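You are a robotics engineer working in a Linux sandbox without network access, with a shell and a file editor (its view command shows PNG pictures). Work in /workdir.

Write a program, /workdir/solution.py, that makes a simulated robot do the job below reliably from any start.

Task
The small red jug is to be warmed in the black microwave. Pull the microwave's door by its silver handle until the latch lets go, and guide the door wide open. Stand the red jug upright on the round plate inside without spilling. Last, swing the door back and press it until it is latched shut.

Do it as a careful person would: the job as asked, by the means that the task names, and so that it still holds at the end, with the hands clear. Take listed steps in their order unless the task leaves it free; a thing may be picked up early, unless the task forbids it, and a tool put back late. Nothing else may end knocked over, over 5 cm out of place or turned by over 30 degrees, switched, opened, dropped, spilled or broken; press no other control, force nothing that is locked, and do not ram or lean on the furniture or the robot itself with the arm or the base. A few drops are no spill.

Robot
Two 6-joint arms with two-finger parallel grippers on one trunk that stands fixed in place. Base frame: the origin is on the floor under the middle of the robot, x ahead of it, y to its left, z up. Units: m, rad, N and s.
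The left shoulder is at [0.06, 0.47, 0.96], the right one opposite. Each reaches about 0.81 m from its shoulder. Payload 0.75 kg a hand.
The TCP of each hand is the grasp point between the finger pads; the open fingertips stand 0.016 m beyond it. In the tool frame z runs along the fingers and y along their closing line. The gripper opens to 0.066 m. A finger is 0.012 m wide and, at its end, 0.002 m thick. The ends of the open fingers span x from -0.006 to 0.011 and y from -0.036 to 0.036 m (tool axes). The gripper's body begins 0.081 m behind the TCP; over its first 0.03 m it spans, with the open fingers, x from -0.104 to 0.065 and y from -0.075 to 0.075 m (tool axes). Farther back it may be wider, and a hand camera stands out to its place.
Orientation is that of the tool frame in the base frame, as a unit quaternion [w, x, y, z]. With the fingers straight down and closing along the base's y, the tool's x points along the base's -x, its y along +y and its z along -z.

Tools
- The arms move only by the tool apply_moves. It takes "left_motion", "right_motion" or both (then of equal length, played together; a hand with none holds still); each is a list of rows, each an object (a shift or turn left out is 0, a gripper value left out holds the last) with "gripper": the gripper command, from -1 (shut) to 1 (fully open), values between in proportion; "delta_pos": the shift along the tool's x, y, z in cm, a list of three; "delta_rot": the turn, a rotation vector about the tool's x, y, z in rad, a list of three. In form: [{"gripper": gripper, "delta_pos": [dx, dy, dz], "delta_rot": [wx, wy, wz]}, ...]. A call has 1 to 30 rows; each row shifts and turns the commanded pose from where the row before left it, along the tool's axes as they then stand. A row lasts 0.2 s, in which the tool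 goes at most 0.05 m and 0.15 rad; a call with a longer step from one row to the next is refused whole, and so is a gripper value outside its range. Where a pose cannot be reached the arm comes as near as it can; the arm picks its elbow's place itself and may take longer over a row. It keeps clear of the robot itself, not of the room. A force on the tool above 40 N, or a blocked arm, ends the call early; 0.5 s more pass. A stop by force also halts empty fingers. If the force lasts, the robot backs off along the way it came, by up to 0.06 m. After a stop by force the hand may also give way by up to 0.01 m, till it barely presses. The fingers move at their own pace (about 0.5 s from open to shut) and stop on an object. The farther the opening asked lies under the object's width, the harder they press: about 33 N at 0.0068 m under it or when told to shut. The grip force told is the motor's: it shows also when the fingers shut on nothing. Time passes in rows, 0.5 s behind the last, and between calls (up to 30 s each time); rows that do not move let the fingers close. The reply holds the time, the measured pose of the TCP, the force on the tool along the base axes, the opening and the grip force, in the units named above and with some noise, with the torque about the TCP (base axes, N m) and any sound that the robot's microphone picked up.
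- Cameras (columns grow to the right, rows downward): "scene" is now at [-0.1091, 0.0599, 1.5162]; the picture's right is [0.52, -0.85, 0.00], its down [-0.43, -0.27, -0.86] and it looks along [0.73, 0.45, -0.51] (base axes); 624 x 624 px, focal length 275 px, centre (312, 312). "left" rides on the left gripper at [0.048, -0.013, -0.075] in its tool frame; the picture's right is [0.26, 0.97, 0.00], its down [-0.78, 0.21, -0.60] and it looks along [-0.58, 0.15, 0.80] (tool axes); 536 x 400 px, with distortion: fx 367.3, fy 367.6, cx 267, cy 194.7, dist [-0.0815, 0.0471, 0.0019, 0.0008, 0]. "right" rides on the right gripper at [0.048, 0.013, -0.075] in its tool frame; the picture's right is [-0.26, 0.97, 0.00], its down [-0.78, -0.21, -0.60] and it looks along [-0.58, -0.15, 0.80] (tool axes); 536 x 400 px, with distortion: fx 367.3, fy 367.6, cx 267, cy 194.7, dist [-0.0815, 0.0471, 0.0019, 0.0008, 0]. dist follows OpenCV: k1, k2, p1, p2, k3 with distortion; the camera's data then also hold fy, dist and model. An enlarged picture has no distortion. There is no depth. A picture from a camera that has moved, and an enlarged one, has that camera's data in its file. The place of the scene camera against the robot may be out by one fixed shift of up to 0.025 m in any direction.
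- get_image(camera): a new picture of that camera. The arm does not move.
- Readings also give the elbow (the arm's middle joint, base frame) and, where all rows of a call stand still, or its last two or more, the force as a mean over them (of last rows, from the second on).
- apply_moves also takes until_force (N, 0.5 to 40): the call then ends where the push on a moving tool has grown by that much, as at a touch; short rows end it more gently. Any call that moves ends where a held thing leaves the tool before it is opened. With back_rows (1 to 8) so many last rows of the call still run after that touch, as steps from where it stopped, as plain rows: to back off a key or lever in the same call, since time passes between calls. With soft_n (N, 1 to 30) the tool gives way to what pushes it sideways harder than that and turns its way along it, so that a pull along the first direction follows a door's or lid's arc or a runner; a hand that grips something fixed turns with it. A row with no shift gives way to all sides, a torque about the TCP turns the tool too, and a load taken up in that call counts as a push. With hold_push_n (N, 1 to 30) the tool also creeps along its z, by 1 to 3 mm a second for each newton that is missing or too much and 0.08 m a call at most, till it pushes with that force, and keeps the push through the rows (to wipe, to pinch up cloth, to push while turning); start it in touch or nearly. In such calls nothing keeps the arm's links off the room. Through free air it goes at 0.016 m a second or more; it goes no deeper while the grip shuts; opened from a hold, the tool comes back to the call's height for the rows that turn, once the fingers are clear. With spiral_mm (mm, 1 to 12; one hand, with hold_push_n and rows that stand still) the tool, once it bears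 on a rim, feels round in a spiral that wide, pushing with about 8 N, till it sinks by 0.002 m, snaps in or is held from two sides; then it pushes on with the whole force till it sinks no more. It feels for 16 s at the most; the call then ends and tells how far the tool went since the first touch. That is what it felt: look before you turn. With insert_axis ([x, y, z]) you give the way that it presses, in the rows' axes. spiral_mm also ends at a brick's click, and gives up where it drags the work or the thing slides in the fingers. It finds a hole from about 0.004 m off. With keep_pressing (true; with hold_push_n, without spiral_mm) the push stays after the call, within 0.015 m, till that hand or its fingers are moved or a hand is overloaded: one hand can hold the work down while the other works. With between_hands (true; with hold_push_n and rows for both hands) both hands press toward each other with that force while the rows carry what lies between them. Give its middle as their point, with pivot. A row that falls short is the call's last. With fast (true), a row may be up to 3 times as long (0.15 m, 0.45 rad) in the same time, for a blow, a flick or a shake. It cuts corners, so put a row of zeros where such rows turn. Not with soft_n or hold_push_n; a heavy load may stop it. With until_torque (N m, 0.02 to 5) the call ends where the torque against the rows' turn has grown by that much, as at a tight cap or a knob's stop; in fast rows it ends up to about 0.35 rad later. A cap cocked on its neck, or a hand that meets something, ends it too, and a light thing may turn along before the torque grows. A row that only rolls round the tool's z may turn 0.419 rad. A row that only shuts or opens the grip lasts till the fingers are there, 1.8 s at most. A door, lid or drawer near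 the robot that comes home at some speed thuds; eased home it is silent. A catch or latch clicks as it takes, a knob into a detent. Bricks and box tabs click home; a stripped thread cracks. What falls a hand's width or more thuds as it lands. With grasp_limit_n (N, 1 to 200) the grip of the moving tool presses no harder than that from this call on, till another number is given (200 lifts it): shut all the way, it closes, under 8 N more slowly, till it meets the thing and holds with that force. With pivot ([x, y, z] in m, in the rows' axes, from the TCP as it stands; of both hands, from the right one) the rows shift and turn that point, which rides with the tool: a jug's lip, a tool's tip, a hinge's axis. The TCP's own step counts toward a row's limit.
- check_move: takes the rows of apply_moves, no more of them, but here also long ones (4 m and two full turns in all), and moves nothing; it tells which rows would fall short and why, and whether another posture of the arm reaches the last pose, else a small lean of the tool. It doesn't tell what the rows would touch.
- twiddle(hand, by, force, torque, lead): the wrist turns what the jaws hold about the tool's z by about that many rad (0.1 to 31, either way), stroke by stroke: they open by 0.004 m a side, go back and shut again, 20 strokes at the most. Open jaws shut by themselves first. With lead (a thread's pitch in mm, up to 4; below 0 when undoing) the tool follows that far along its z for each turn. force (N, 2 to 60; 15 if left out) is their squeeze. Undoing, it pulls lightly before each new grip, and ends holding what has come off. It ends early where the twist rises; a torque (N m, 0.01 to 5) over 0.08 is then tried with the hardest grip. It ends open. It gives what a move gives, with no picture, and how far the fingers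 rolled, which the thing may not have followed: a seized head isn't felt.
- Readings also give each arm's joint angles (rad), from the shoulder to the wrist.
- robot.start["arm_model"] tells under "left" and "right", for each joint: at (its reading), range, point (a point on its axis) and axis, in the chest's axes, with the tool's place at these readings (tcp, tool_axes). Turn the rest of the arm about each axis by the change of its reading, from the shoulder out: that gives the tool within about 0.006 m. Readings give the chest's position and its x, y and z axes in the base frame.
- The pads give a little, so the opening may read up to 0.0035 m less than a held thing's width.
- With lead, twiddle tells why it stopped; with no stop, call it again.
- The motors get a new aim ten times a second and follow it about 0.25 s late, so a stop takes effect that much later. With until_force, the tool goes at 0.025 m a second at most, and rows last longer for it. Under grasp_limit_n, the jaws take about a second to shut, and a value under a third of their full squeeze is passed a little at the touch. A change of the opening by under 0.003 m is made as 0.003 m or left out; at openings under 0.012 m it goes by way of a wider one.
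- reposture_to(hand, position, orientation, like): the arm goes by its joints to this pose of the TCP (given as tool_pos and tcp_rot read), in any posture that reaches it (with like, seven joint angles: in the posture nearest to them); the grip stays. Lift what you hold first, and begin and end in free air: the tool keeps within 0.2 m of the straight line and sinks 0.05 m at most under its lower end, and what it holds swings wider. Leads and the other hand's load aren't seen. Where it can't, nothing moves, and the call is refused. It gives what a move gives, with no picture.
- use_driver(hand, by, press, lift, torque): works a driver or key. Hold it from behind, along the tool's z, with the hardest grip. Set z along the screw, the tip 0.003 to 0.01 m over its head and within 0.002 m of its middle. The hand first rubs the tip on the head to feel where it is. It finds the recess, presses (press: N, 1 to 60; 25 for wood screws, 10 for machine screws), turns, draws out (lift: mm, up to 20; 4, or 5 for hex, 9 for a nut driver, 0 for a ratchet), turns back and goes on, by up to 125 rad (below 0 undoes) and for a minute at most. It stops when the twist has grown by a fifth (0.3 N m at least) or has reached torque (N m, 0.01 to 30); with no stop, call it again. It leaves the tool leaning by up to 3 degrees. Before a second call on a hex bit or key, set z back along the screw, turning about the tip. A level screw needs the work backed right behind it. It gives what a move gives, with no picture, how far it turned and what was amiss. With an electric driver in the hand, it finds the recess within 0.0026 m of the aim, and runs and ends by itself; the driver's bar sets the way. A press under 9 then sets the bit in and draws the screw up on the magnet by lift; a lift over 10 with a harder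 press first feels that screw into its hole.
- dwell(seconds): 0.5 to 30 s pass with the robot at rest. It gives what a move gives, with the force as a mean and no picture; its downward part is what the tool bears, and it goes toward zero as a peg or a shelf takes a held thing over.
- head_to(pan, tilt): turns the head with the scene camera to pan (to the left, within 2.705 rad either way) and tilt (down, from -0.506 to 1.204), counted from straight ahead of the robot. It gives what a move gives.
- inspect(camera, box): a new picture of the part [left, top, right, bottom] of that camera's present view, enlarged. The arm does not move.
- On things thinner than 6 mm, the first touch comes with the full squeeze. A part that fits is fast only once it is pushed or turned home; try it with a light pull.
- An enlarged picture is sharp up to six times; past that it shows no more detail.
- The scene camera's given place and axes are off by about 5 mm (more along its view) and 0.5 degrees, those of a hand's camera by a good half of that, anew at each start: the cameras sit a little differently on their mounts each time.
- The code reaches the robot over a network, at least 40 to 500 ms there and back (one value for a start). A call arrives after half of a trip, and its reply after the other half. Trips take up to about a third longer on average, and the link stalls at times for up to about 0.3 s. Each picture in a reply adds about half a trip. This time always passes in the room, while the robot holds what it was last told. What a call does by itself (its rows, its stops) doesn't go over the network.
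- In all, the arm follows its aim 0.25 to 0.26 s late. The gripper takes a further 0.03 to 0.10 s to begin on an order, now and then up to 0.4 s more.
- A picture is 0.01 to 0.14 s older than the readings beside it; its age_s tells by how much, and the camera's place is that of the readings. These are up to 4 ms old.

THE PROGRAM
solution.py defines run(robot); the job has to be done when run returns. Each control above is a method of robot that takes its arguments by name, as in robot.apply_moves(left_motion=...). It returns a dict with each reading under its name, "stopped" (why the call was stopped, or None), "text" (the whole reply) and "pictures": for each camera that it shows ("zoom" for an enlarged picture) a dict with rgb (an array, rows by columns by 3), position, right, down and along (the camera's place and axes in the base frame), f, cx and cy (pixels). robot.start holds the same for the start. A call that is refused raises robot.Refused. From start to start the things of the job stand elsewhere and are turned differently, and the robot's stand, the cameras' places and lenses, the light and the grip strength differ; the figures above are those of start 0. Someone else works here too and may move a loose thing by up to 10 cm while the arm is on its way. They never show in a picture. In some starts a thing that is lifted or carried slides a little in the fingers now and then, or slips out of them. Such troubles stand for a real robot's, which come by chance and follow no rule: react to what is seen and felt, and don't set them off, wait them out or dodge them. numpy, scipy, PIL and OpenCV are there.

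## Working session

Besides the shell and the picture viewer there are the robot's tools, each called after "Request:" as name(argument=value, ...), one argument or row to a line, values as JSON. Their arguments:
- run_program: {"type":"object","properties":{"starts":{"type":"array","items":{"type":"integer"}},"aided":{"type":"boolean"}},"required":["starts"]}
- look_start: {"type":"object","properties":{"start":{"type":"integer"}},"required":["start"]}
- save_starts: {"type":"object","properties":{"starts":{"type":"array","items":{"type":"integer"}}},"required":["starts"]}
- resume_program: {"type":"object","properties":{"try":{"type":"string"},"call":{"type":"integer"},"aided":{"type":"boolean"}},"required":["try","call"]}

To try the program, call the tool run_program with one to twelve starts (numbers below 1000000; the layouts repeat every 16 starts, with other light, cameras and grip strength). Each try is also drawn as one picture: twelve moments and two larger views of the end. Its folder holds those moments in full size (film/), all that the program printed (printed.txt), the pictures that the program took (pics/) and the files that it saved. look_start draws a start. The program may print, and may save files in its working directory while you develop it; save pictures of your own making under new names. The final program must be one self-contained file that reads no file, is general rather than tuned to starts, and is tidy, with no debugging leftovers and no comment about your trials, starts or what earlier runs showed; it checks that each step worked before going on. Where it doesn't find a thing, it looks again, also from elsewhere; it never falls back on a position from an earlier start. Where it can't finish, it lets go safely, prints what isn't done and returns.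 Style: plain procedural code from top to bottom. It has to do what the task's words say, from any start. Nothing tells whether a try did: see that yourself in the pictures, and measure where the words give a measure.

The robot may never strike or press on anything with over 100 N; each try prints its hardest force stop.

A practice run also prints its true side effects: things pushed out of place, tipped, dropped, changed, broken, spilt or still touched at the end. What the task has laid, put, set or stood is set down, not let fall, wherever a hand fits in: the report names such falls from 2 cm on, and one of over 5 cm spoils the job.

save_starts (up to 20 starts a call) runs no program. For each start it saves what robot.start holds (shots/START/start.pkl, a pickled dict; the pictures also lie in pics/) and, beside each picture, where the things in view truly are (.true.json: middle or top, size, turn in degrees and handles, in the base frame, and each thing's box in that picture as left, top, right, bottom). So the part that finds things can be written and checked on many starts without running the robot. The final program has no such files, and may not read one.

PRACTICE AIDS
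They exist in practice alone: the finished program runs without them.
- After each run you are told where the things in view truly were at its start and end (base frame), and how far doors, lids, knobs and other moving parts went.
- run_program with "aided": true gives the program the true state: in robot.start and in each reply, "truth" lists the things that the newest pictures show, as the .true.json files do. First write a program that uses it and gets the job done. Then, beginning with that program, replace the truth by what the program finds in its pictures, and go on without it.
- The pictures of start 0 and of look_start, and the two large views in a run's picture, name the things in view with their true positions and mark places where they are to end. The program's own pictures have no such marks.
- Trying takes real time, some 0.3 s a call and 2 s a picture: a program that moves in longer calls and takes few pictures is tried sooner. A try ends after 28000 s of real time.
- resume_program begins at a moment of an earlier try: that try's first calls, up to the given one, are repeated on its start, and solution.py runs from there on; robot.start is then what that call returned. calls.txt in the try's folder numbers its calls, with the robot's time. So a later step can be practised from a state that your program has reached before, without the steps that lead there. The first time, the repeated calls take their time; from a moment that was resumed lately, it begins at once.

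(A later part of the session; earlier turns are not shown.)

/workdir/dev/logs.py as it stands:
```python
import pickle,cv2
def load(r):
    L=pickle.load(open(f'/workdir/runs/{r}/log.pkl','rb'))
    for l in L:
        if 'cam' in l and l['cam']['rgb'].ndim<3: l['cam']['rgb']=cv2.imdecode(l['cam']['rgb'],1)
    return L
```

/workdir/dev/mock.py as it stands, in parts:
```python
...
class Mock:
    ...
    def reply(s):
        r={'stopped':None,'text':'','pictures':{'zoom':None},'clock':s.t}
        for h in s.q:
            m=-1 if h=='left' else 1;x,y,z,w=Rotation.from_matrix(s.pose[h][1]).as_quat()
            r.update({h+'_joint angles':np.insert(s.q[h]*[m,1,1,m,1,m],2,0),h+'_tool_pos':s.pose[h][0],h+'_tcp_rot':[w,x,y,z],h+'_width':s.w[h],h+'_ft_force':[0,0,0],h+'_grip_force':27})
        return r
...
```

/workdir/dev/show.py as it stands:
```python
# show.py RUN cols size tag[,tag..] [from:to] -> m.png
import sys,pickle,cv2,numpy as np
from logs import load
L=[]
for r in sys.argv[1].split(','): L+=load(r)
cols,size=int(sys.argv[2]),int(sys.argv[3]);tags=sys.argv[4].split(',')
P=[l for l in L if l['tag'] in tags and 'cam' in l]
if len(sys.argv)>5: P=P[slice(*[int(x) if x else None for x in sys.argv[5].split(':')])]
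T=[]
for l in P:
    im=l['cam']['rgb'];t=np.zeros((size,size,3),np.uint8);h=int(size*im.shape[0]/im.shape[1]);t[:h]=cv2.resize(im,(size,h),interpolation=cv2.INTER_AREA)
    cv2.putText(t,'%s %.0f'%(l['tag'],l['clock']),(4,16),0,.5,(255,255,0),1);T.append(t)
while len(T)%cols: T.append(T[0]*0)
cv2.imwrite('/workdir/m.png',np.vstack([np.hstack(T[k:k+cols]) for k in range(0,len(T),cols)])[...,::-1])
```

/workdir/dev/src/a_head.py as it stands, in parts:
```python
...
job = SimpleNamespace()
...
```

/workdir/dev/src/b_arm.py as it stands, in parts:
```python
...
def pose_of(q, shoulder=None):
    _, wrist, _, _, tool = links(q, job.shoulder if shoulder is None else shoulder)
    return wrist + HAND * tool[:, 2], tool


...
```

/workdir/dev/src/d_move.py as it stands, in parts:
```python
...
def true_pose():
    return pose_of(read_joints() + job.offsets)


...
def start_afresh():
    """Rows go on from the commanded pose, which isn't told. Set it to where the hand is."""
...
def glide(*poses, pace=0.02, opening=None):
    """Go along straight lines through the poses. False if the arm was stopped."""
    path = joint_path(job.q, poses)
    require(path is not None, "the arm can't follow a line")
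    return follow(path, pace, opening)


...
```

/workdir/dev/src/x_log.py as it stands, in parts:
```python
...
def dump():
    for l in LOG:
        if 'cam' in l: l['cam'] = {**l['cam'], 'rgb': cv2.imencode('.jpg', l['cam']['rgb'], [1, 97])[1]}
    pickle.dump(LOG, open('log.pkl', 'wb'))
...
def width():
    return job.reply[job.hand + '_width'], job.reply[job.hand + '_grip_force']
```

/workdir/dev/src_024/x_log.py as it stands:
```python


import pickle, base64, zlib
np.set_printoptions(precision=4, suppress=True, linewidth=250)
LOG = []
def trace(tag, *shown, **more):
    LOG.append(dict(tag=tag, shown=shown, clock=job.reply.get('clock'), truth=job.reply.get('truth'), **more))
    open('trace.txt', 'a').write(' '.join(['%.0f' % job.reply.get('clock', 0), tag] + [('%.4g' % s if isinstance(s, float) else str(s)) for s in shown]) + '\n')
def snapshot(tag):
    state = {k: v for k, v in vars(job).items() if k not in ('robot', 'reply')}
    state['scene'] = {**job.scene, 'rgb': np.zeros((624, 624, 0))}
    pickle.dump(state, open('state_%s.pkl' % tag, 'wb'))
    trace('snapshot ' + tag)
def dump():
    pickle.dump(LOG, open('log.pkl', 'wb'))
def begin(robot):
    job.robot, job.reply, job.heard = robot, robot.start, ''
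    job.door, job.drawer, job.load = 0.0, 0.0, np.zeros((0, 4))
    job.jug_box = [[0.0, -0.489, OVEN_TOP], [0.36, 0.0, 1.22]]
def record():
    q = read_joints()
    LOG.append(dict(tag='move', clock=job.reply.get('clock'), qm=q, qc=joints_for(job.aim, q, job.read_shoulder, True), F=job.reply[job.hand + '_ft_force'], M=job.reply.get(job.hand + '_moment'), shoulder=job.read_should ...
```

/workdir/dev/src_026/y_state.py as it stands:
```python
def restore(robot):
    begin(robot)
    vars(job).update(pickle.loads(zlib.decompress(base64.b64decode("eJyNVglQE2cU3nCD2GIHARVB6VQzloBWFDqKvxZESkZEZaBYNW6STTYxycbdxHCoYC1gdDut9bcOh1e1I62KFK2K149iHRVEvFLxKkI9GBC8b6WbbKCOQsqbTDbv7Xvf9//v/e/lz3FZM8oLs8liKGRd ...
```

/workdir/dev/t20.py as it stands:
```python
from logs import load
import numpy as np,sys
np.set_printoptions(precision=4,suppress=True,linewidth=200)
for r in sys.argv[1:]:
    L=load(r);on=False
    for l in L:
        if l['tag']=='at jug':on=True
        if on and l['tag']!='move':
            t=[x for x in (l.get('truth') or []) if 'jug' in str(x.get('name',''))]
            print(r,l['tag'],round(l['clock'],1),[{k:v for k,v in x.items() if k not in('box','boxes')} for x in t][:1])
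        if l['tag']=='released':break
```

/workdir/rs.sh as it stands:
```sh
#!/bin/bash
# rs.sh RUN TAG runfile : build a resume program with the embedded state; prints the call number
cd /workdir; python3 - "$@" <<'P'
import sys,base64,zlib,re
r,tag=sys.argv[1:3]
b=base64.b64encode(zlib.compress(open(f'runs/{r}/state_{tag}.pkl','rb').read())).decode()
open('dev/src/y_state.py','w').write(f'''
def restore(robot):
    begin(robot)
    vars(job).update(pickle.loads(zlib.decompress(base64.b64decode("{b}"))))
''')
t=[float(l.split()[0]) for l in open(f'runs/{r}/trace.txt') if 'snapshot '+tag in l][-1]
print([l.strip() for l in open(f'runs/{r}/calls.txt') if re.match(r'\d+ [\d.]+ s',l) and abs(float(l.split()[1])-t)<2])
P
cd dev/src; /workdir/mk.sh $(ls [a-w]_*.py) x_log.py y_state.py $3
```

View /workdir/m.png

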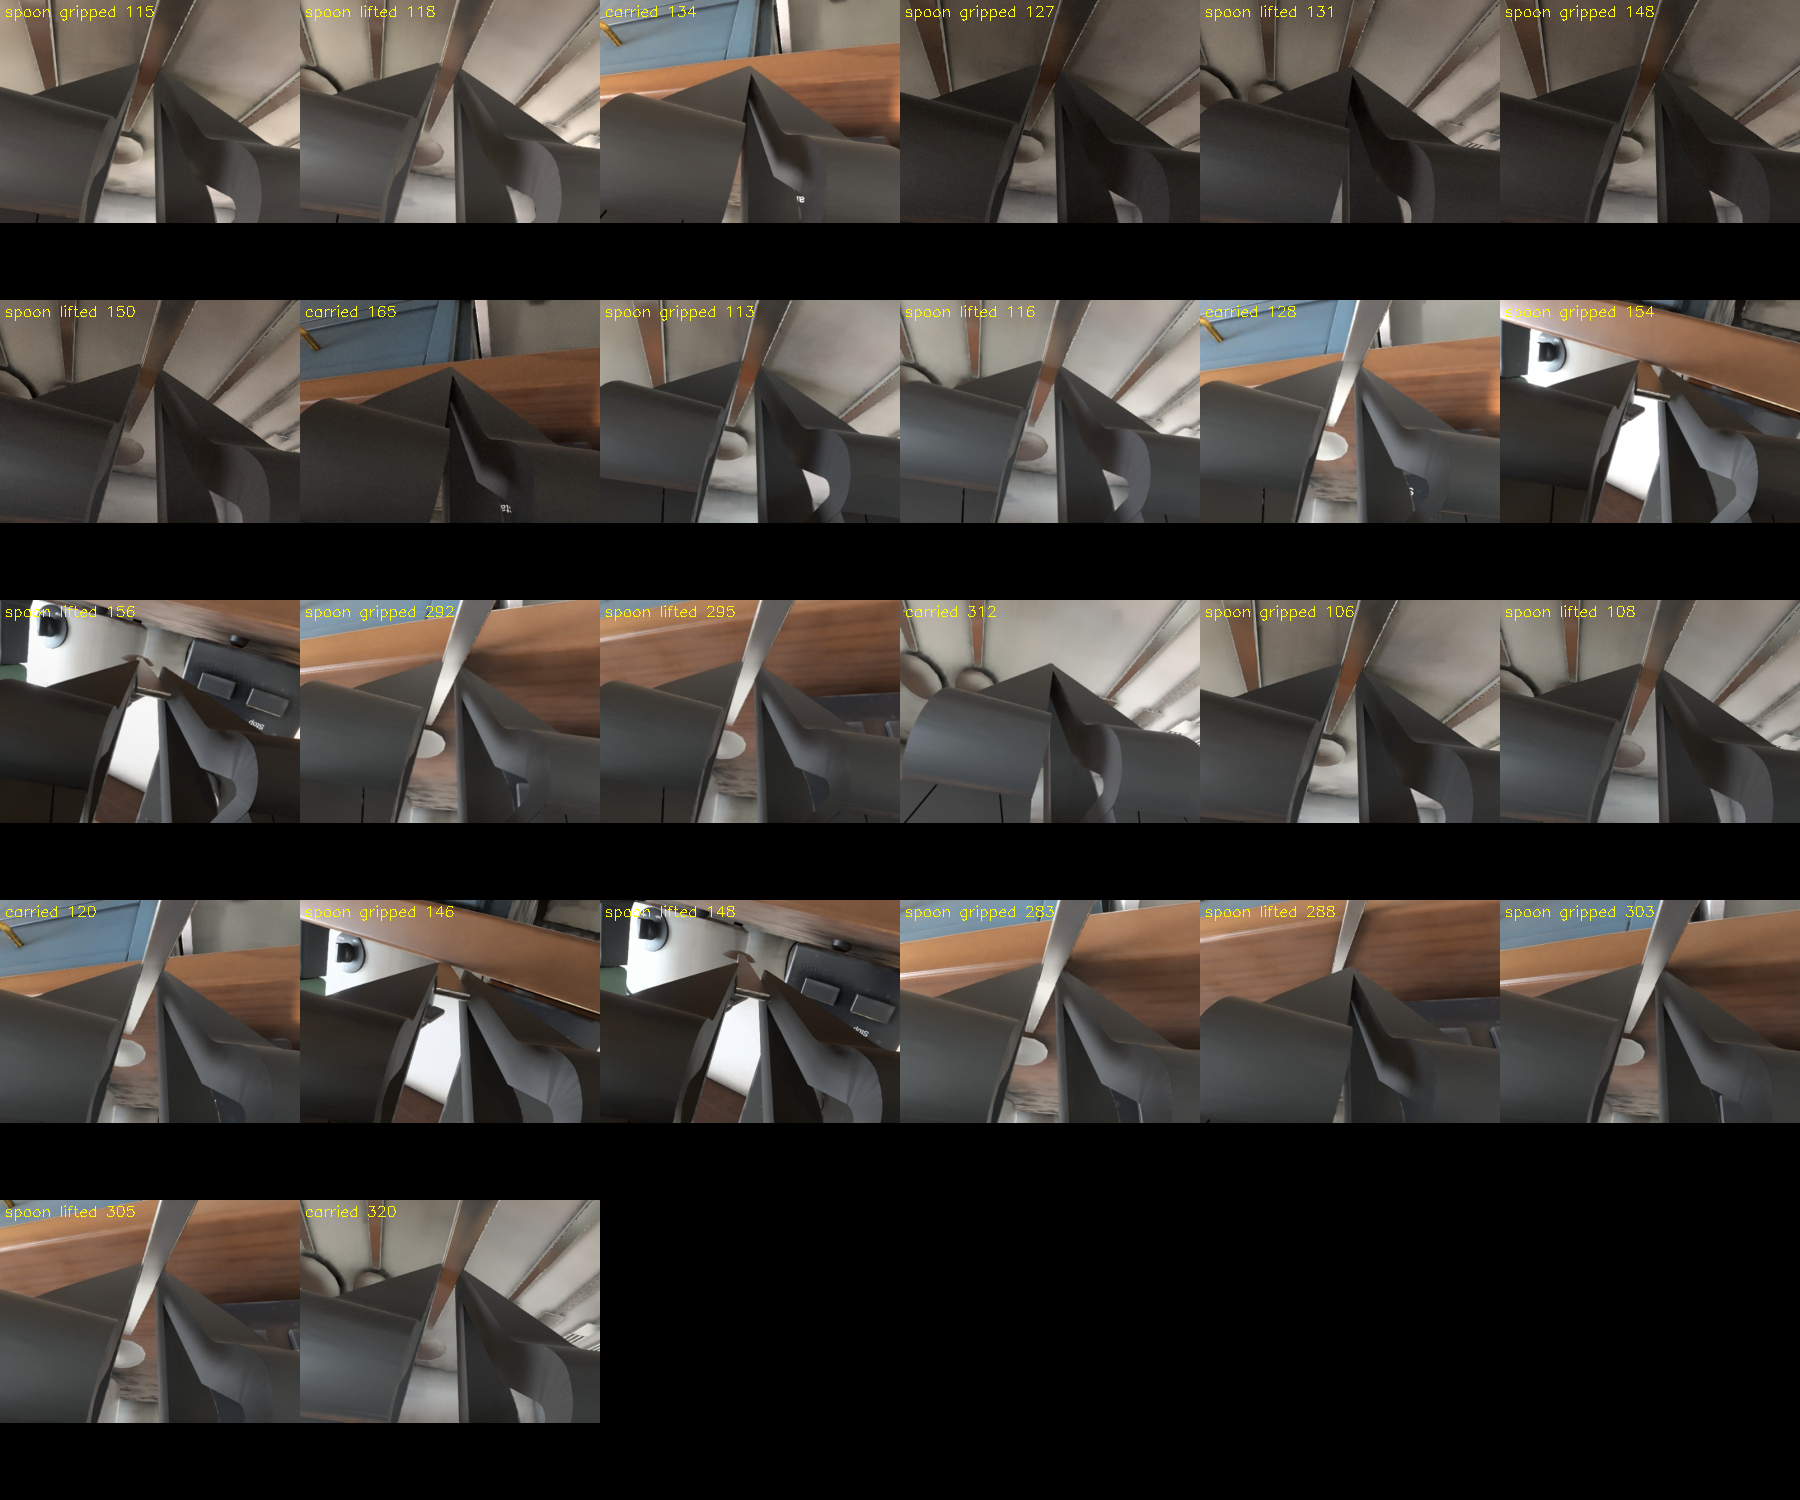

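```bash
cd /workdir; for s in 55 63; do echo == $s; grep -v "settle\|view\|calibrated\|tips\|afresh\|spoon\|slid\|pull\|^ " runs/027_start$s/trace.txt | cut -c1-170 | awk '$1>55' | grep -v "down" | head -44; done; echo; grep -h "lifted (0.04\|lifted 0.04" runs/0[12]*/trace.txt /dev/null | cut -c1-80; grep -l "lifted (0.04\|lifted 0.04" runs/0[12]*/trace.txt
```

```text
== 55
59 swung 91.74 (0.0117, 32.5)  [-6.3, -15.7, -0.5] [-0.0013  0.0002  0.0012]
63 snapshot open
63 jug [ 0.147  -0.3457  1.15  ] True
72 ahead [-0.0068 -0.0006  0.    ]
72 plan [ 0.1469 -0.3464  1.15  ] 114 0.7246 None
89 cut stopped in row 4 (left hand): the force on the tool passed its limit at 40 N (the readings are from after the stop); the commanded pose is now the measured one ['s
104 cut stopped in row 2 (left hand): the force on the tool passed its limit at 40 N (the readings are from after the stop); the commanded pose is now the measured one ['
106 cut stopped in row 4 (left hand): the force on the tool passed its limit at 40 N (the readings are from after the stop); the commanded pose is now the measured one ['
117 snapshot drawer
143 carried (0.0085, 32.9)
159 snapshot staged
178 snapshot armed
178 jug [ 0.147  -0.3457  1.15  ] True
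178 stroke 0.7246 0.7306 0.66 1 10.18 -0.05633
181 cut None ["left hand out of reach, approached as far as the arm can: row 8 (row 8: the arm can't take that pose from this posture; short by 0.019 m and 0.0 rad)", 'st
189 ahead [-0.004  -0.0006  0.    ]
195 lane [-0.      0.0001  0.001 ]
204 swept [ 0.0005 -0.0015  0.0022]
210 jug [ 0.0733 -0.2273  1.15  ] False
213 jug [ 0.0736 -0.2279  1.15  ] True
226 laid (0.0115, 32.2) [0.001  0.0006 0.0011]
230 snapshot raked
230 jug [ 0.0744 -0.2268  1.15  ] True
234 ahead [0.0052 0.0029 0.    ]
234 plan [ 0.0741 -0.2239  1.15  ] 93 0.6464 (0.04, 21.0, array([ 0.699 ,  0.6189, -0.3584]))
238 like 0.7523
249 like 0.7234
255 at jug [-0.0018  0.0009 -0.0011]
260 lifted (0.049, 33.0) [-0.0236 -0.002   0.0319]
260 carry [ 0.1691 -0.1969  0.912 ] [(array([-0.075, -0.195,  0.993]), array([[-0.356 , -0.1147,  0.9274],
274 mouth (0.049, 32.7) [0.0003 0.0007 0.0033]
279 cut stopped in row 23 (left hand): the force on the tool passed its limit at 40 N (the readings are from after the stop); the commanded pose is now the measured one [
282 cut stopped in row 8 (left hand): the force on the tool passed its limit at 48 N (the readings are from after the stop); the commanded pose is now the measured one ['
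300 FAILED standing the jug on the plate and latching the door the arm can't follow a line
332 carried (0.0085, 33.0)
346 snapshot returned
== 63
61 swing [80. 45. 20. 90.]
74 handle 0 (0.0118, 32.6) [-0.0004  0.0004  0.0005]
85 swung 79.86 (0.0118, 32.8)  [-7.8, -23.5, -1.7] [-0.0005 -0.     -0.0017]
90 snapshot open
90 jug [ 0.1087 -0.3778  1.15  ] True
99 ahead [-0.0028 -0.002   0.    ]
99 plan [ 0.1093 -0.3797  1.15  ] 87 0.3852 (0.04, 21.0, array([ 0.6822,  0.6373, -0.3584]))
104 like 0.844
109 like 0.8089
117 at jug [-0.0011  0.0023 -0.0003]
122 lifted (0.0477, 33.1) [-0.0002  0.0013  0.0317]
122 carry [ 0.1334 -0.1492  0.912 ] [(array([-0.075, -0.195,  0.993]), array([[-0.1796, -0.8653,  0.4679],
138 mouth (0.048, 32.5) [ 0.0004 -0.0001 -0.0025]
144 cut stopped in row 23 (right hand): the force on the tool passed its limit at 57 N (the readings are from after the stop); the commanded pose is now the measured one 
146 cut stopped in row 3 (right hand): the force on the tool passed its limit at 53 N (the readings are from after the stop); the commanded pose is now the measured one [
176 jug [ 0.1006 -0.3881  1.15  ] False
179 jug [ 0.1006 -0.3881  1.15  ] True
181 ahead [-0.004 -0.002  0.   ]
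181 plan [ 0.1012 -0.3901  1.15  ] 81 0.3742 (0.04, 21.0, array([ 0.7557,  0.5482, -0.3584]))
186 like 0.8677
190 like 0.8334
195 at jug [-0.0001  0.0014 -0.0006]
201 lifted (0.0484, 33.4) [0.0011 0.0007 0.0341]
201 carry [ 0.1334 -0.1492  0.912 ] [(array([-0.075, -0.195,  0.993]), array([[-0.1796, -0.8653,  0.4679],
216 mouth (0.0484, 32.9) [-0.0002  0.0008 -0.0004]
223 inside (0.0484, 33.1) [-0.0005 -0.0004 -0.0011]
236 released [ 0.0013  0.0002 -0.0022]
239 ahead [-0.0152  0.0027  0.    ]
242 snapshot placed
258 handle 79.86 (0.0118, 32.9) [ 0.0012  0.0002 -0.0007]
269 press 0 0.08371 (0.0118, 32.8) heard: click [-26.7, 9.3, 1.0]

111 lifted 0.0479 [-0.0007 -0.0002  0.009 ]
341 lifted 0.0487 [-0.0062  0.0015  0.0124]
295 lifted 0.0477 [-0.0072  0.0004  0.0131]
295 lifted 0.0478 [-0.0061 -0.0031  0.0095]
85 lifted 0.0488 [-0.0086 -0.0006  0.0084]
303 lifted 0.0471 [-0.0061 -0.0001  0.0078]
108 lifted 0.0484 [-0.0056  0.0034  0.0109]
258 lifted (0.0468, 29.4) [-0.0001 -0.0022  0.0308]
265 lifted (0.0473, 27.7) [-0.0235 -0.0013  0.0225]
247 lifted (0.0464, 31.8) [ 0.0011 -0.0015  0.0324]
240 lifted (0.0478, 32.9) [-0.0296  0.0011  0.0236]
260 lifted (0.049, 33.0) [-0.0236 -0.002   0.0319]
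234 lifted (0.047, 26.1) [-0.0006  0.001   0.0299]
299 lifted (0.0479, 23.3) [0.0004 0.0024 0.0316]
122 lifted (0.0477, 33.1) [-0.0002  0.0013  0.0317]
201 lifted (0.0484, 33.4) [0.0011 0.0007 0.0341]
runs/019_start31/trace.txt
runs/022_start16/trace.txt
runs/024_start16/trace.txt
runs/024_start17/trace.txt
runs/025_start36/trace.txt
runs/025_start37/trace.txt
runs/025_start45/trace.txt
runs/027_start34/trace.txt
runs/027_start41/trace.txt
runs/027_start48/trace.txt
runs/027_start54/trace.txt
runs/027_start55/trace.txt
runs/027_start58/trace.txt
runs/027_start62/trace.txt
runs/027_start63/trace.txt
```

```bash
cd /workdir; for s in 44 37; do echo == $s; grep "jug \[\|stroke\|ahead\|lane\|swept\|FAILED\|cut\|plan" runs/027_start$s/trace.txt | cut -c1-150; done
```

```text
== 44
62 jug [ 0.239  -0.3874  1.15  ] True
69 ahead [-0.0064  0.0006  0.    ]
69 plan [ 0.2392 -0.3868  1.15  ] 234 0.8551 None
156 jug [ 0.239  -0.3874  1.15  ] True
156 stroke 0.8551 0.8089 0.68 1 23.39 0.06205
164 ahead [-0.0004  0.0006  0.    ]
169 lane [-0.0001  0.002   0.    ]
187 swept [-0.0001 -0.0015  0.002 ]
194 jug [ 0.2814 -0.2966  1.15  ] True
194 stroke 0.8763 0.8089 0.745 1 16.37 0.05171
197 ahead [-0.0008  0.0014  0.    ]
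209 lane [-0.0019  0.0006  0.0016]
224 swept [-0.0011 -0.0029  0.0054]
231 jug [ 0.3024 -0.2455  1.15  ] True
231 stroke 0.8901 0.8089 0.76 -1 15.8 0.06024
232 ahead [-0.0004  0.0014  0.    ]
247 lane [-0.0028 -0.0002  0.0002]
259 swept [ 0.0009  0.0009 -0.0032]
267 jug [ 0.3182 -0.3121  1.15  ] False
270 jug [ 0.318  -0.3115  1.15  ] True
270 stroke 0.9149 0.8089 0.775 1 16.45 0.04758
275 ahead [-0.0024  0.0012  0.    ]
286 lane [-0.0027  0.0002  0.0006]
298 swept [ 0.0002 -0.0012  0.0001]
320 FAILED standing the jug on the plate and latching the door the arm can't follow a line
== 37
66 jug [ 0.2156 -0.4456  1.15  ] True
74 ahead [-0.0068  0.0012  0.    ]
74 plan [ 0.216  -0.4445  1.15  ] 144 0.8419 None
162 jug [ 0.2156 -0.4456  1.15  ] True
162 stroke 0.8419 0.807 0.66 1 24.89 -0.0179
174 ahead [-0.0028  0.0006  0.    ]
180 lane [0.0017 0.0008 0.0006]
197 swept [ 0.0006 -0.0003  0.0016]
204 jug [ 0.2791 -0.3366  1.15  ] True
204 stroke 0.8727 0.807 0.72 1 19.49 -0.006813
207 ahead [-0.0268 -0.0065  0.    ]
213 lane [ 0.0008 -0.0007  0.0021]
225 swept [ 0.0004 -0.0021  0.0002]
232 jug [ 0.3654 -0.2506  1.15  ] True
253 FAILED standing the jug on the plate and latching the door there is no room to draw the jug nearer
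```

```bash
cd /workdir; cp solution.py dev/sol_027.py; for p in "34 256 264" "51 114 126" "41 263 272" "59 126 131" "48 291 299"; do set -- $p; echo == $1; awk -v a=$2 -v b=$3 '$2>=a && $2<=b' runs/027_start$1/calls.txt | tr '\n' ';'; echo; done; cat > solution.py <<'E'
def run(robot):
    print(robot.start['text'])
    for k in range(2):
        r = robot.dwell(seconds=0.5)
        print(r['clock'], r['left_width'], r['left_grip_force'], [l for l in r['text'].splitlines() if 'heard' in l])
    r = robot.get_image(camera='scene')
    print([(t['name'], t.get('centre'), t.get('tilt')) for t in r['truth']])
E
```

```text
== 34
140 258.1 s apply_moves;141 258.3 s get_image;142 261.7 s apply_moves;143 262.7 s reposture_to;
== 51
66 114.4 s apply_moves;67 115.4 s apply_moves;68 115.6 s get_image;69 117.7 s apply_moves;70 117.9 s get_image;71 123.6 s apply_moves;72 124.5 s reposture_to;
== 41
150 265.1 s apply_moves;151 265.3 s get_image;152 270.1 s apply_moves;153 271.1 s reposture_to;
== 59
79 126.8 s apply_moves;80 126.9 s get_image;81 129.3 s apply_moves;82 130.2 s reposture_to;83 130.9 s apply_moves;84 131.0 s get_image;
== 48
172 291.1 s apply_moves;173 292.2 s apply_moves;174 292.3 s get_image;175 294.8 s apply_moves;176 294.9 s get_image;177 297.7 s apply_moves;178 298.6 s reposture_to;
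```

Request:
resume_program(
  try="027_start34",
  call=142,
  aided=true,
)

```text
start 34: the program ran to its end; ended at 265 s after 3 calls; force stops 0; side effects: spilled 11 ml or g; best spoon was pushed out of place; sideboard drawer1 was changed; starter jug was dropped, not set down; something was spilt; starter culture jug was let fall 29 cm into its place; picture: runs/028_start34/film.png
truly, at the start (base frame, m): microwave door middle [0.646, 0.436, 1.011], turned to 0.0 degrees (shut 0.0, open 100.0); starter culture jug middle [0.798, 0.177, 1.183], turned 144.0 degrees; microwave plate top [0.826, 0.428, 0.912], turned -90.0 degrees; microwave time dial middle [0.621, 0.192, 1.017], turned to -0.0 degrees (shut 0.0, open 330.0); microwave stop button middle [0.63, 0.214, 0.909], slid to -0.0 (shut 0.0, open 0.002); microwave start button middle [0.63, 0.17, 0.909], slid to -0.0 (shut 0.0, open 0.002)
truly, at the end (base frame, m): microwave door middle [0.445, 0.617, 1.011], turned to 92.5 degrees (shut 0.0, open 100.0); starter culture jug middle [0.634, 0.464, 0.893], turned -94.0 degrees; microwave plate top [0.826, 0.428, 0.912], turned -90.0 degrees; microwave time dial middle [0.621, 0.192, 1.017], turned to -0.0 degrees (shut 0.0, open 330.0); microwave stop button middle [0.63, 0.214, 0.909], slid to -0.0 (shut 0.0, open 0.002); microwave turntable middle [0.826, 0.428, 0.908], turned to 0.0 degrees (shut 0.0, open 90.0); microwave start button middle [0.63, 0.17, 0.909], slid to -0.0 (shut 0.0, open 0.002)
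truly, parts that move: microwave door turns from 0 (shut) to 100 (open) degrees: 0 at the start, 0 to 92.5 on the way, 92.5 at the end; microwave time dial turns from 0 (shut) to 330 (open) degrees: -0 at the start, -0 to -0 on the way, -0 at the end; microwave stop button slides from 0 (shut) to 2 (open) mm: -0 at the start, -0 to -0 on the way, -0 at the end; microwave start button slides from 0 (shut) to 2 (open) mm: -0 at the start, -0 to -0 on the way, -0 at the end; microwave turntable turns from 0 (shut) to 90 (open) degrees: 0 at the start, 0 to 0 on the way, 0 at the end; rice cooker heat dial turns from 210 (shut) to 0 (open) degrees: 210 at the start, 210 to 210 on the way, 210 at the end; second sideboard drawer slides from 0 (shut) to 320 (open) mm: 0 at the start, 0 to 0 on the way, 0 at the end; first sideboard drawer slides from 0 (shut) to 320 (open) mm: 0 at the start, 0 to 233.5 on the way, 233.4 at the end
clock: 261.7
left_tool_pos: [0.5815, 0.4275, 1.2304]
left_tcp_rot: [0.577, 0.04, 0.816, -0.006]
left_ft_force: [2.7, -0.2, 2.6]
left_moment: [0.02, 0.2, -0.01]
left_width: 0.0
left_grip_force: 23.1
left_joint angles: [0.094, -0.075, 0.0, 1.532, -0.075, 0.457, 0.038]
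left_elbow: [0.0971, 0.4672, 1.2641]
right_tool_pos: [0.1469, -0.6915, 1.2621]
right_tcp_rot: [0.147, 0.556, 0.812, -0.1]
right_ft_force: [-0.6, 0.4, 0.2]
right_moment: [0.02, 0.02, -0.05]
right_width: 0.0661
right_grip_force: 0.2
right_joint angles: [-1.196, -0.407, 0.0, 1.29, -0.002, 1.901, 0.003]
right_elbow: [0.0369, -0.4111, 1.259]
left joints allow a turn about the tool's z of: [2.967, -2.967]
chest position: [-0.0, -0.0, 0.9601]
chest axes: [[1.0, 0.0, 0.0], [0.0, 1.0, 0.0], [0.0, 0.0, 1.0]]
head pan, tilt: [0.564, 0.613]
heard: thud
stopped in row 10 (left hand): the held thing left the tool; the commanded pose is now the measured one
263.0 0.0 22.9 []
264.2 0.0 22.8 []
[('microwave door', [0.445, 0.617, 1.011], None), ('starter culture jug', [0.634, 0.464, 0.893], 0), ('microwave plate', None, None), ('microwave time dial', [0.621, 0.192, 1.017], None), ('microwave stop button', [0.63, 0.214, 0.909], None), ('microwave turntable', [0.826, 0.428, 0.908], None), ('microwave start button', [0.63, 0.17, 0.909], None)]
```

Request:
resume_program(
  try="027_start51",
  call=71,
  aided=true,
)

```text
start 51: the program ran to its end; ended at 126 s after 3 calls; force stops 0; side effects: best spoon was pushed out of place; sideboard drawer1 was changed; picture: runs/029_start51/film.png
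truly, at the start (base frame, m): microwave door middle [0.646, 0.536, 1.011], turned to 0.0 degrees (shut 0.0, open 100.0); starter culture jug middle [0.818, 0.277, 1.183], turned -17.0 degrees; microwave plate top [0.826, 0.528, 0.912], turned -90.0 degrees; microwave time dial middle [0.621, 0.292, 1.017], turned to -0.0 degrees (shut 0.0, open 330.0); microwave stop button middle [0.63, 0.314, 0.909], slid to -0.0 (shut 0.0, open 0.002); microwave start button middle [0.63, 0.27, 0.909], slid to -0.0 (shut 0.0, open 0.002)
truly, at the end (base frame, m): microwave door middle [0.445, 0.714, 1.011], turned to 91.6 degrees (shut 0.0, open 100.0); starter culture jug middle [0.818, 0.277, 1.183], turned -17.0 degrees; microwave plate top [0.826, 0.528, 0.912], turned -90.0 degrees; first sideboard drawer middle [0.517, 0.49, 0.721], slid to 0.2319 (shut 0.0, open 0.32); spoon middle [0.459, 0.509, 0.701], turned -63.0 degrees; spoon middle [0.497, 0.426, 0.698], turned 0.0 degrees; fork middle [0.497, 0.541, 0.696], turned -1.0 degrees; spoon middle [0.497, 0.376, 0.698], turned -1.0 degrees; fork middle [0.499, 0.59, 0.696], turned 0.0 degrees; spoon middle [0.499, 0.329, 0.698], turned 1.0 degrees; fork middle [0.498, 0.637, 0.696], turned 0.0 degrees; microwave stop button middle [0.63, 0.314, 0.909], slid to -0.0 (shut 0.0, open 0.002); fork middle [0.498, 0.684, 0.696], turned -1.0 degrees; microwave start button middle [0.63, 0.27, 0.909], slid to -0.0 (shut 0.0, open 0.002); microwave time dial middle [0.621, 0.292, 1.017], turned to -0.0 degrees (shut 0.0, open 330.0); microwave turntable middle [0.826, 0.528, 0.908], turned to 0.0 degrees (shut 0.0, open 90.0)
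truly, parts that move: microwave door turns from 0 (shut) to 100 (open) degrees: 0 at the start, 0 to 91.6 on the way, 91.6 at the end; microwave time dial turns from 0 (shut) to 330 (open) degrees: -0 at the start, -0 to -0 on the way, -0 at the end; microwave stop button slides from 0 (shut) to 2 (open) mm: -0 at the start, -0 to -0 on the way, -0 at the end; microwave start button slides from 0 (shut) to 2 (open) mm: -0 at the start, -0 to -0 on the way, -0 at the end; rice cooker heat dial turns from 210 (shut) to 0 (open) degrees: 210 at the start, 210 to 210 on the way, 210 at the end; microwave turntable turns from 0 (shut) to 90 (open) degrees: 0 at the start, 0 to 0 on the way, 0 at the end; second sideboard drawer slides from 0 (shut) to 320 (open) mm: 0 at the start, 0 to 0 on the way, 0 at the end; first sideboard drawer slides from 0 (shut) to 320 (open) mm: 0 at the start, 0 to 231.9 on the way, 231.9 at the end
clock: 123.6
left_tool_pos: [0.4324, 0.4739, 0.8521]
left_tcp_rot: [0.148, 0.377, 0.914, -0.034]
left_ft_force: [0.1, 0.8, 0.2]
left_moment: [-0.1, 0.2, -0.06]
left_width: 0.0
left_grip_force: 18.7
left_joint angles: [-0.119, 0.159, 0.0, 2.161, 0.351, 0.623, -1.168]
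left_elbow: [0.165, 0.4829, 1.2471]
right_tool_pos: [0.1464, -0.6916, 1.2627]
right_tcp_rot: [0.145, 0.556, 0.813, -0.101]
right_ft_force: [-0.1, -0.3, 0.2]
right_moment: [0.01, 0.0, 0.02]
right_width: 0.066
right_grip_force: 0.1
right_joint angles: [-1.196, -0.403, 0.0, 1.285, -0.005, 1.906, 0.0]
right_elbow: [0.037, -0.4109, 1.259]
left joints allow a turn about the tool's z of: [1.92, -4.189]
chest position: [0.0001, 0.0002, 0.96]
chest axes: [[1.0, 0.0, 0.0], [0.0, 1.0, 0.0], [0.0, 0.0, 1.0]]
head pan, tilt: [0.724, 0.73]
stopped in row 23 (left hand): the held thing left the tool; the commanded pose is now the measured one
124.8 0.0 19.3 []
125.9 0.0 19.2 []
[('microwave door', [0.445, 0.714, 1.011], None), ('starter culture jug', [0.818, 0.277, 1.183], 0), ('microwave plate', None, None), ('first sideboard drawer', [0.517, 0.49, 0.721], None), ('spoon', [0.459, 0.509, 0.701], 2), ('spoon', [0.497, 0.426, 0.698], 0), ('fork', [0.497, 0.541, 0.696], 0), ('spoon', [0.497, 0.376, 0.698], 0), ('fork', [0.499, 0.59, 0.696], 0), ('spoon', [0.499, 0.329, 0.698], 0), ('fork', [0.498, 0.637, 0.696], 0), ('microwave stop button', [0.63, 0.314, 0.909], None), ('fork', [0.498, 0.684, 0.696], 0), ('microwave start button', [0.63, 0.27, 0.909], None), ('microwave time dial', [0.621, 0.292, 1.017], None), ('microwave turntable', [0.826, 0.528, 0.908], None)]
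```

```bash
cd /workdir/dev; python3 show.py 027_start34,027_start41,027_start48,027_start54,027_start55,027_start58,027_start62,027_start63 7 260 "at jug,lifted,mouth,inside"; python3 t20.py 027_start34 027_start41 027_start48 027_start54 027_start55 027_start58 027_start62 027_start63 | grep "at jug\|lifted\|mouth\|inside\|released" | sed "s/'name': 'starter culture jug', //; s/'size[^]]*], //; s/, 'handles.*//" | cut -c1-150
```

```text
027_start34 at jug 251.7 [{'centre': [0.704, 0.45, 1.183], 'yaw': -165.0, 'tilt': 0, 'foot_top_z': [1.15, 1.215]
027_start34 lifted 258.1 [{'centre': [0.703, 0.448, 1.213], 'yaw': -166.0, 'tilt': 0, 'foot_top_z': [1.18, 1.246]
027_start34 spoon lifted 310.2 [{'centre': [0.634, 0.464, 0.893], 'yaw': -94.0, 'tilt': 0, 'foot_top_z': [0.86, 0.925]
027_start41 at jug 260.7 [{'centre': [0.717, 0.543, 1.183], 'yaw': -74.0, 'tilt': 0, 'foot_top_z': [1.15, 1.215]
027_start41 lifted 265.1 [{'centre': [0.696, 0.544, 1.205], 'yaw': -73.0, 'tilt': 1, 'foot_top_z': [1.172, 1.238]
027_start41 spoon lifted 322.4 [{'centre': [0.475, 0.467, 0.716], 'yaw': -9.0, 'tilt': 89, 'foot_top_z': [0.673, 0.76]
027_start48 at jug 240.6 [{'centre': [0.729, 0.426, 1.183], 'yaw': -16.0, 'tilt': 0, 'foot_top_z': [1.15, 1.215]
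027_start48 lifted 246.7 [{'centre': [0.721, 0.423, 1.193], 'yaw': -21.0, 'tilt': 1, 'foot_top_z': [1.16, 1.226]
027_start48 mouth 257.0 [{'centre': [0.561, 0.422, 0.963], 'yaw': -22.0, 'tilt': 0, 'foot_top_z': [0.93, 0.995]
027_start48 inside 265.5 [{'centre': [0.805, 0.423, 0.945], 'yaw': -20.0, 'tilt': 0, 'foot_top_z': [0.912, 0.977]
027_start48 released 272.2 [{'centre': [0.807, 0.423, 0.945], 'yaw': -20.0, 'tilt': 0, 'foot_top_z': [0.912, 0.977]
027_start54 at jug 233.6 [{'centre': [0.727, 0.463, 1.183], 'yaw': -149.0, 'tilt': 0, 'foot_top_z': [1.15, 1.215]
027_start54 lifted 239.6 [{'centre': [0.698, 0.463, 1.206], 'yaw': -150.0, 'tilt': 1, 'foot_top_z': [1.172, 1.239]
027_start54 mouth 251.8 [{'centre': [0.54, 0.427, 0.982], 'yaw': -179.0, 'tilt': 0, 'foot_top_z': [0.949, 1.015]
027_start54 inside 262.8 [{'centre': [0.785, 0.43, 0.963], 'yaw': -177.0, 'tilt': 0, 'foot_top_z': [0.93, 0.996]
027_start54 released 273.2 [{'centre': [0.785, 0.429, 0.945], 'yaw': -177.0, 'tilt': 0, 'foot_top_z': [0.912, 0.977]
027_start55 at jug 254.7 [{'centre': [0.712, 0.516, 1.183], 'yaw': 100.0, 'tilt': 0, 'foot_top_z': [1.15, 1.215]
027_start55 lifted 260.5 [{'centre': [0.687, 0.518, 1.216], 'yaw': 97.0, 'tilt': 0, 'foot_top_z': [1.183, 1.248]
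027_start55 mouth 273.5 [{'centre': [0.573, 0.544, 0.99], 'yaw': 62.0, 'tilt': 1, 'foot_top_z': [0.957, 1.023]
027_start55 spoon lifted 316.3 [{'centre': [0.676, 0.529, 1.183], 'yaw': 29.0, 'tilt': 0, 'foot_top_z': [1.15, 1.215]
027_start58 at jug 228.2 [{'centre': [0.727, 0.532, 1.183], 'yaw': -25.0, 'tilt': 0, 'foot_top_z': [1.15, 1.215]
027_start58 lifted 234.4 [{'centre': [0.726, 0.532, 1.213], 'yaw': -28.0, 'tilt': 0, 'foot_top_z': [1.181, 1.246]
027_start58 mouth 246.7 [{'centre': [0.567, 0.518, 0.985], 'yaw': -28.0, 'tilt': 0, 'foot_top_z': [0.953, 1.018]
027_start58 inside 254.9 [{'centre': [0.808, 0.515, 0.964], 'yaw': -31.0, 'tilt': 3, 'foot_top_z': [0.929, 0.999]
027_start58 released 265.3 [{'centre': [0.809, 0.515, 0.945], 'yaw': -31.0, 'tilt': 0, 'foot_top_z': [0.912, 0.977]
027_start62 at jug 292.5 [{'centre': [0.719, 0.65, 1.183], 'yaw': -17.0, 'tilt': 0, 'foot_top_z': [1.15, 1.215]
027_start62 lifted 298.7 [{'centre': [0.72, 0.652, 1.215], 'yaw': -17.0, 'tilt': 0, 'foot_top_z': [1.182, 1.248]
027_start62 mouth 308.1 [{'centre': [0.573, 0.52, 0.988], 'yaw': -27.0, 'tilt': 1, 'foot_top_z': [0.955, 1.021]
027_start62 inside 317.1 [{'centre': [0.813, 0.517, 0.962], 'yaw': -29.0, 'tilt': 0, 'foot_top_z': [0.929, 0.995]
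027_start62 released 329.0 [{'centre': [0.815, 0.518, 0.945], 'yaw': -29.0, 'tilt': 0, 'foot_top_z': [0.912, 0.977]
027_start63 at jug 116.7 [{'centre': [0.425, -0.621, 1.183], 'yaw': 41.0, 'tilt': 0, 'foot_top_z': [1.15, 1.215]
027_start63 lifted 121.9 [{'centre': [0.425, -0.619, 1.214], 'yaw': 40.0, 'tilt': 0, 'foot_top_z': [1.181, 1.247]
027_start63 mouth 138.0 [{'centre': [0.412, -0.36, 0.957], 'yaw': 57.0, 'tilt': 3, 'foot_top_z': [0.922, 0.992]
027_start63 at jug 195.2 [{'centre': [0.413, -0.624, 1.183], 'yaw': 37.0, 'tilt': 0, 'foot_top_z': [1.15, 1.215]
027_start63 lifted 200.6 [{'centre': [0.414, -0.623, 1.218], 'yaw': 36.0, 'tilt': 0, 'foot_top_z': [1.185, 1.251]
027_start63 mouth 216.0 [{'centre': [0.415, -0.356, 0.987], 'yaw': 61.0, 'tilt': 0, 'foot_top_z': [0.954, 1.02]
027_start63 inside 223.2 [{'centre': [0.601, -0.471, 0.967], 'yaw': 44.0, 'tilt': 0, 'foot_top_z': [0.934, 1.0]
027_start63 released 236.1 [{'centre': [0.602, -0.471, 0.945], 'yaw': 43.0, 'tilt': 0, 'foot_top_z': [0.912, 0.977]
```

View /workdir/m.png

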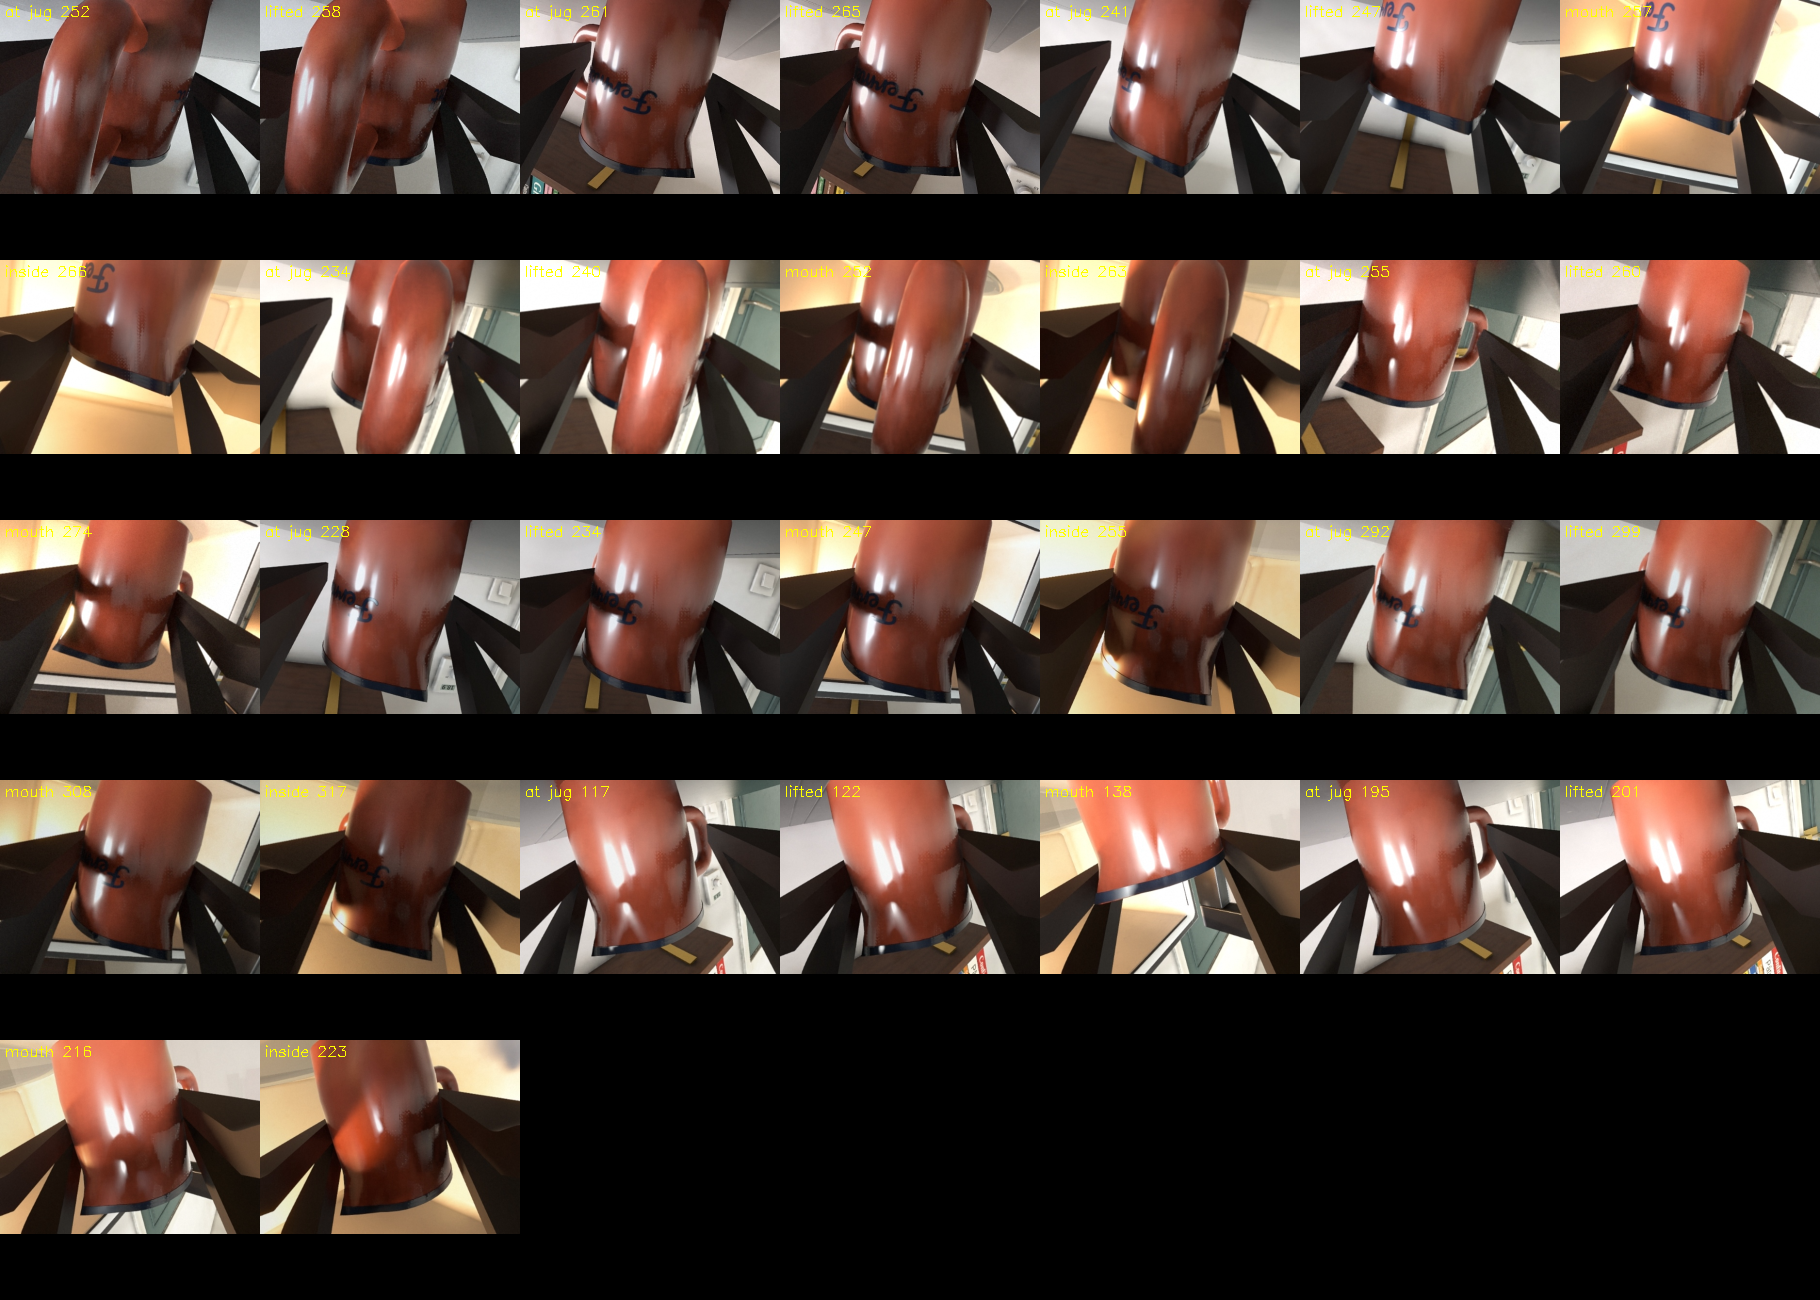

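```bash
cd /workdir; cat > dev/src/e11.py <<'E'
def run(robot):
    restore(robot)
    try:
        start_afresh()
        place, axes = pose_of(job.q)
        for k in range(12):
            glide((place + [-0.012 * k, 0, 0.004], axes), pace=0.014)
            r = robot.get_image(camera='left')
            t = [x for x in r['truth'] if 'jug' in x['name']]
            print(k, job.reply['clock'], true_pose()[0], width(), job.reply['left_ft_force'], job.stopped, t and (t[0]['centre'], t[0]['tilt']))
            if width()[0] < 0.03:
                break
    finally:
        dump()
E
./rs.sh 027_start34 raked e11.py
```

```text
['124 233.6 s apply_moves', '125 233.9 s inspect']
```

Request:
resume_program(
  try="027_start34",
  call=141,
  aided=true,
)

```text
start 34: the program ran to its end; ended at 273 s after 20 calls; force stops 0; side effects: starter jug tipped; spilled 49 ml or g; best spoon was pushed out of place; sideboard drawer1 was changed; starter jug was dropped, not set down; something was spilt; picture: runs/030_start34/film.png
truly, at the start (base frame, m): microwave door middle [0.646, 0.436, 1.011], turned to 0.0 degrees (shut 0.0, open 100.0); starter culture jug middle [0.798, 0.177, 1.183], turned 144.0 degrees; microwave plate top [0.826, 0.428, 0.912], turned -90.0 degrees; microwave time dial middle [0.621, 0.192, 1.017], turned to -0.0 degrees (shut 0.0, open 330.0); microwave stop button middle [0.63, 0.214, 0.909], slid to -0.0 (shut 0.0, open 0.002); microwave start button middle [0.63, 0.17, 0.909], slid to -0.0 (shut 0.0, open 0.002)
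truly, at the end (base frame, m): microwave door middle [0.445, 0.617, 1.011], turned to 92.5 degrees (shut 0.0, open 100.0); starter culture jug middle [0.463, 0.376, 0.715], turned 39.0 degrees; microwave plate top [0.826, 0.428, 0.912], turned -90.0 degrees; microwave time dial middle [0.621, 0.192, 1.017], turned to -0.0 degrees (shut 0.0, open 330.0); microwave turntable middle [0.826, 0.428, 0.908], turned to -0.0 degrees (shut 0.0, open 90.0); microwave stop button middle [0.63, 0.214, 0.909], slid to -0.0 (shut 0.0, open 0.002); microwave start button middle [0.63, 0.17, 0.909], slid to -0.0 (shut 0.0, open 0.002)
truly, parts that move: microwave door turns from 0 (shut) to 100 (open) degrees: 0 at the start, 0 to 92.5 on the way, 92.5 at the end; microwave time dial turns from 0 (shut) to 330 (open) degrees: -0 at the start, -0 to -0 on the way, -0 at the end; microwave stop button slides from 0 (shut) to 2 (open) mm: -0 at the start, -0 to -0 on the way, -0 at the end; microwave start button slides from 0 (shut) to 2 (open) mm: -0 at the start, -0 to -0 on the way, -0 at the end; microwave turntable turns from 0 (shut) to 90 (open) degrees: 0 at the start, 0 to 0 on the way, -0 at the end; rice cooker heat dial turns from 210 (shut) to 0 (open) degrees: 210 at the start, 210 to 210 on the way, 210 at the end; second sideboard drawer slides from 0 (shut) to 320 (open) mm: 0 at the start, 0 to 0 on the way, 0 at the end; first sideboard drawer slides from 0 (shut) to 320 (open) mm: 0 at the start, 0 to 233.5 on the way, 233.4 at the end
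0 260.4 [ 0.0888 -0.1697  1.2157] (0.0468, 29.2) [-24.7, 1.3, -14.7] None ([0.704, 0.45, 1.209], 1)
1 262.4 [ 0.0752 -0.1688  1.2249] (0.0468, 28.9) [28.9, -2.2, 11.8] None ([0.69, 0.452, 1.217], 1)
2 263.7 [ 0.0643 -0.1678  1.2263] (0.0468, 28.9) [26.4, -2.5, 11.0] None ([0.679, 0.452, 1.218], 0)
3 265.0 [ 0.0522 -0.1671  1.2254] (0.0468, 28.6) [24.9, -2.0, 10.0] None ([0.667, 0.453, 1.217], 0)
4 266.3 [ 0.0407 -0.1663  1.2259] (0.0468, 28.7) [23.6, 0.1, 8.9] None ([0.656, 0.454, 1.218], 0)
5 267.6 [ 0.028  -0.1673  1.2248] (0.0468, 29.4) [21.7, -1.4, 9.0] None ([0.643, 0.453, 1.217], 0)
6 268.9 [ 0.015  -0.1677  1.2255] (0.0468, 29.0) [21.3, -0.1, 8.0] None ([0.63, 0.452, 1.217], 0)
7 270.2 [ 0.0018 -0.1674  1.2282] (0.0476, 0.2) [18.4, 0.3, 9.8] None ([0.488, 0.441, 0.979], 124)
8 272.6 [-0.0005 -0.167   1.2277] (0.0, 22.8) [0.1, -0.8, 3.8] stopped in row 1 (left hand): the held thing left the tool; the commanded pose is now the measured one ([0.463, 0.376, 0.715], 88)
```

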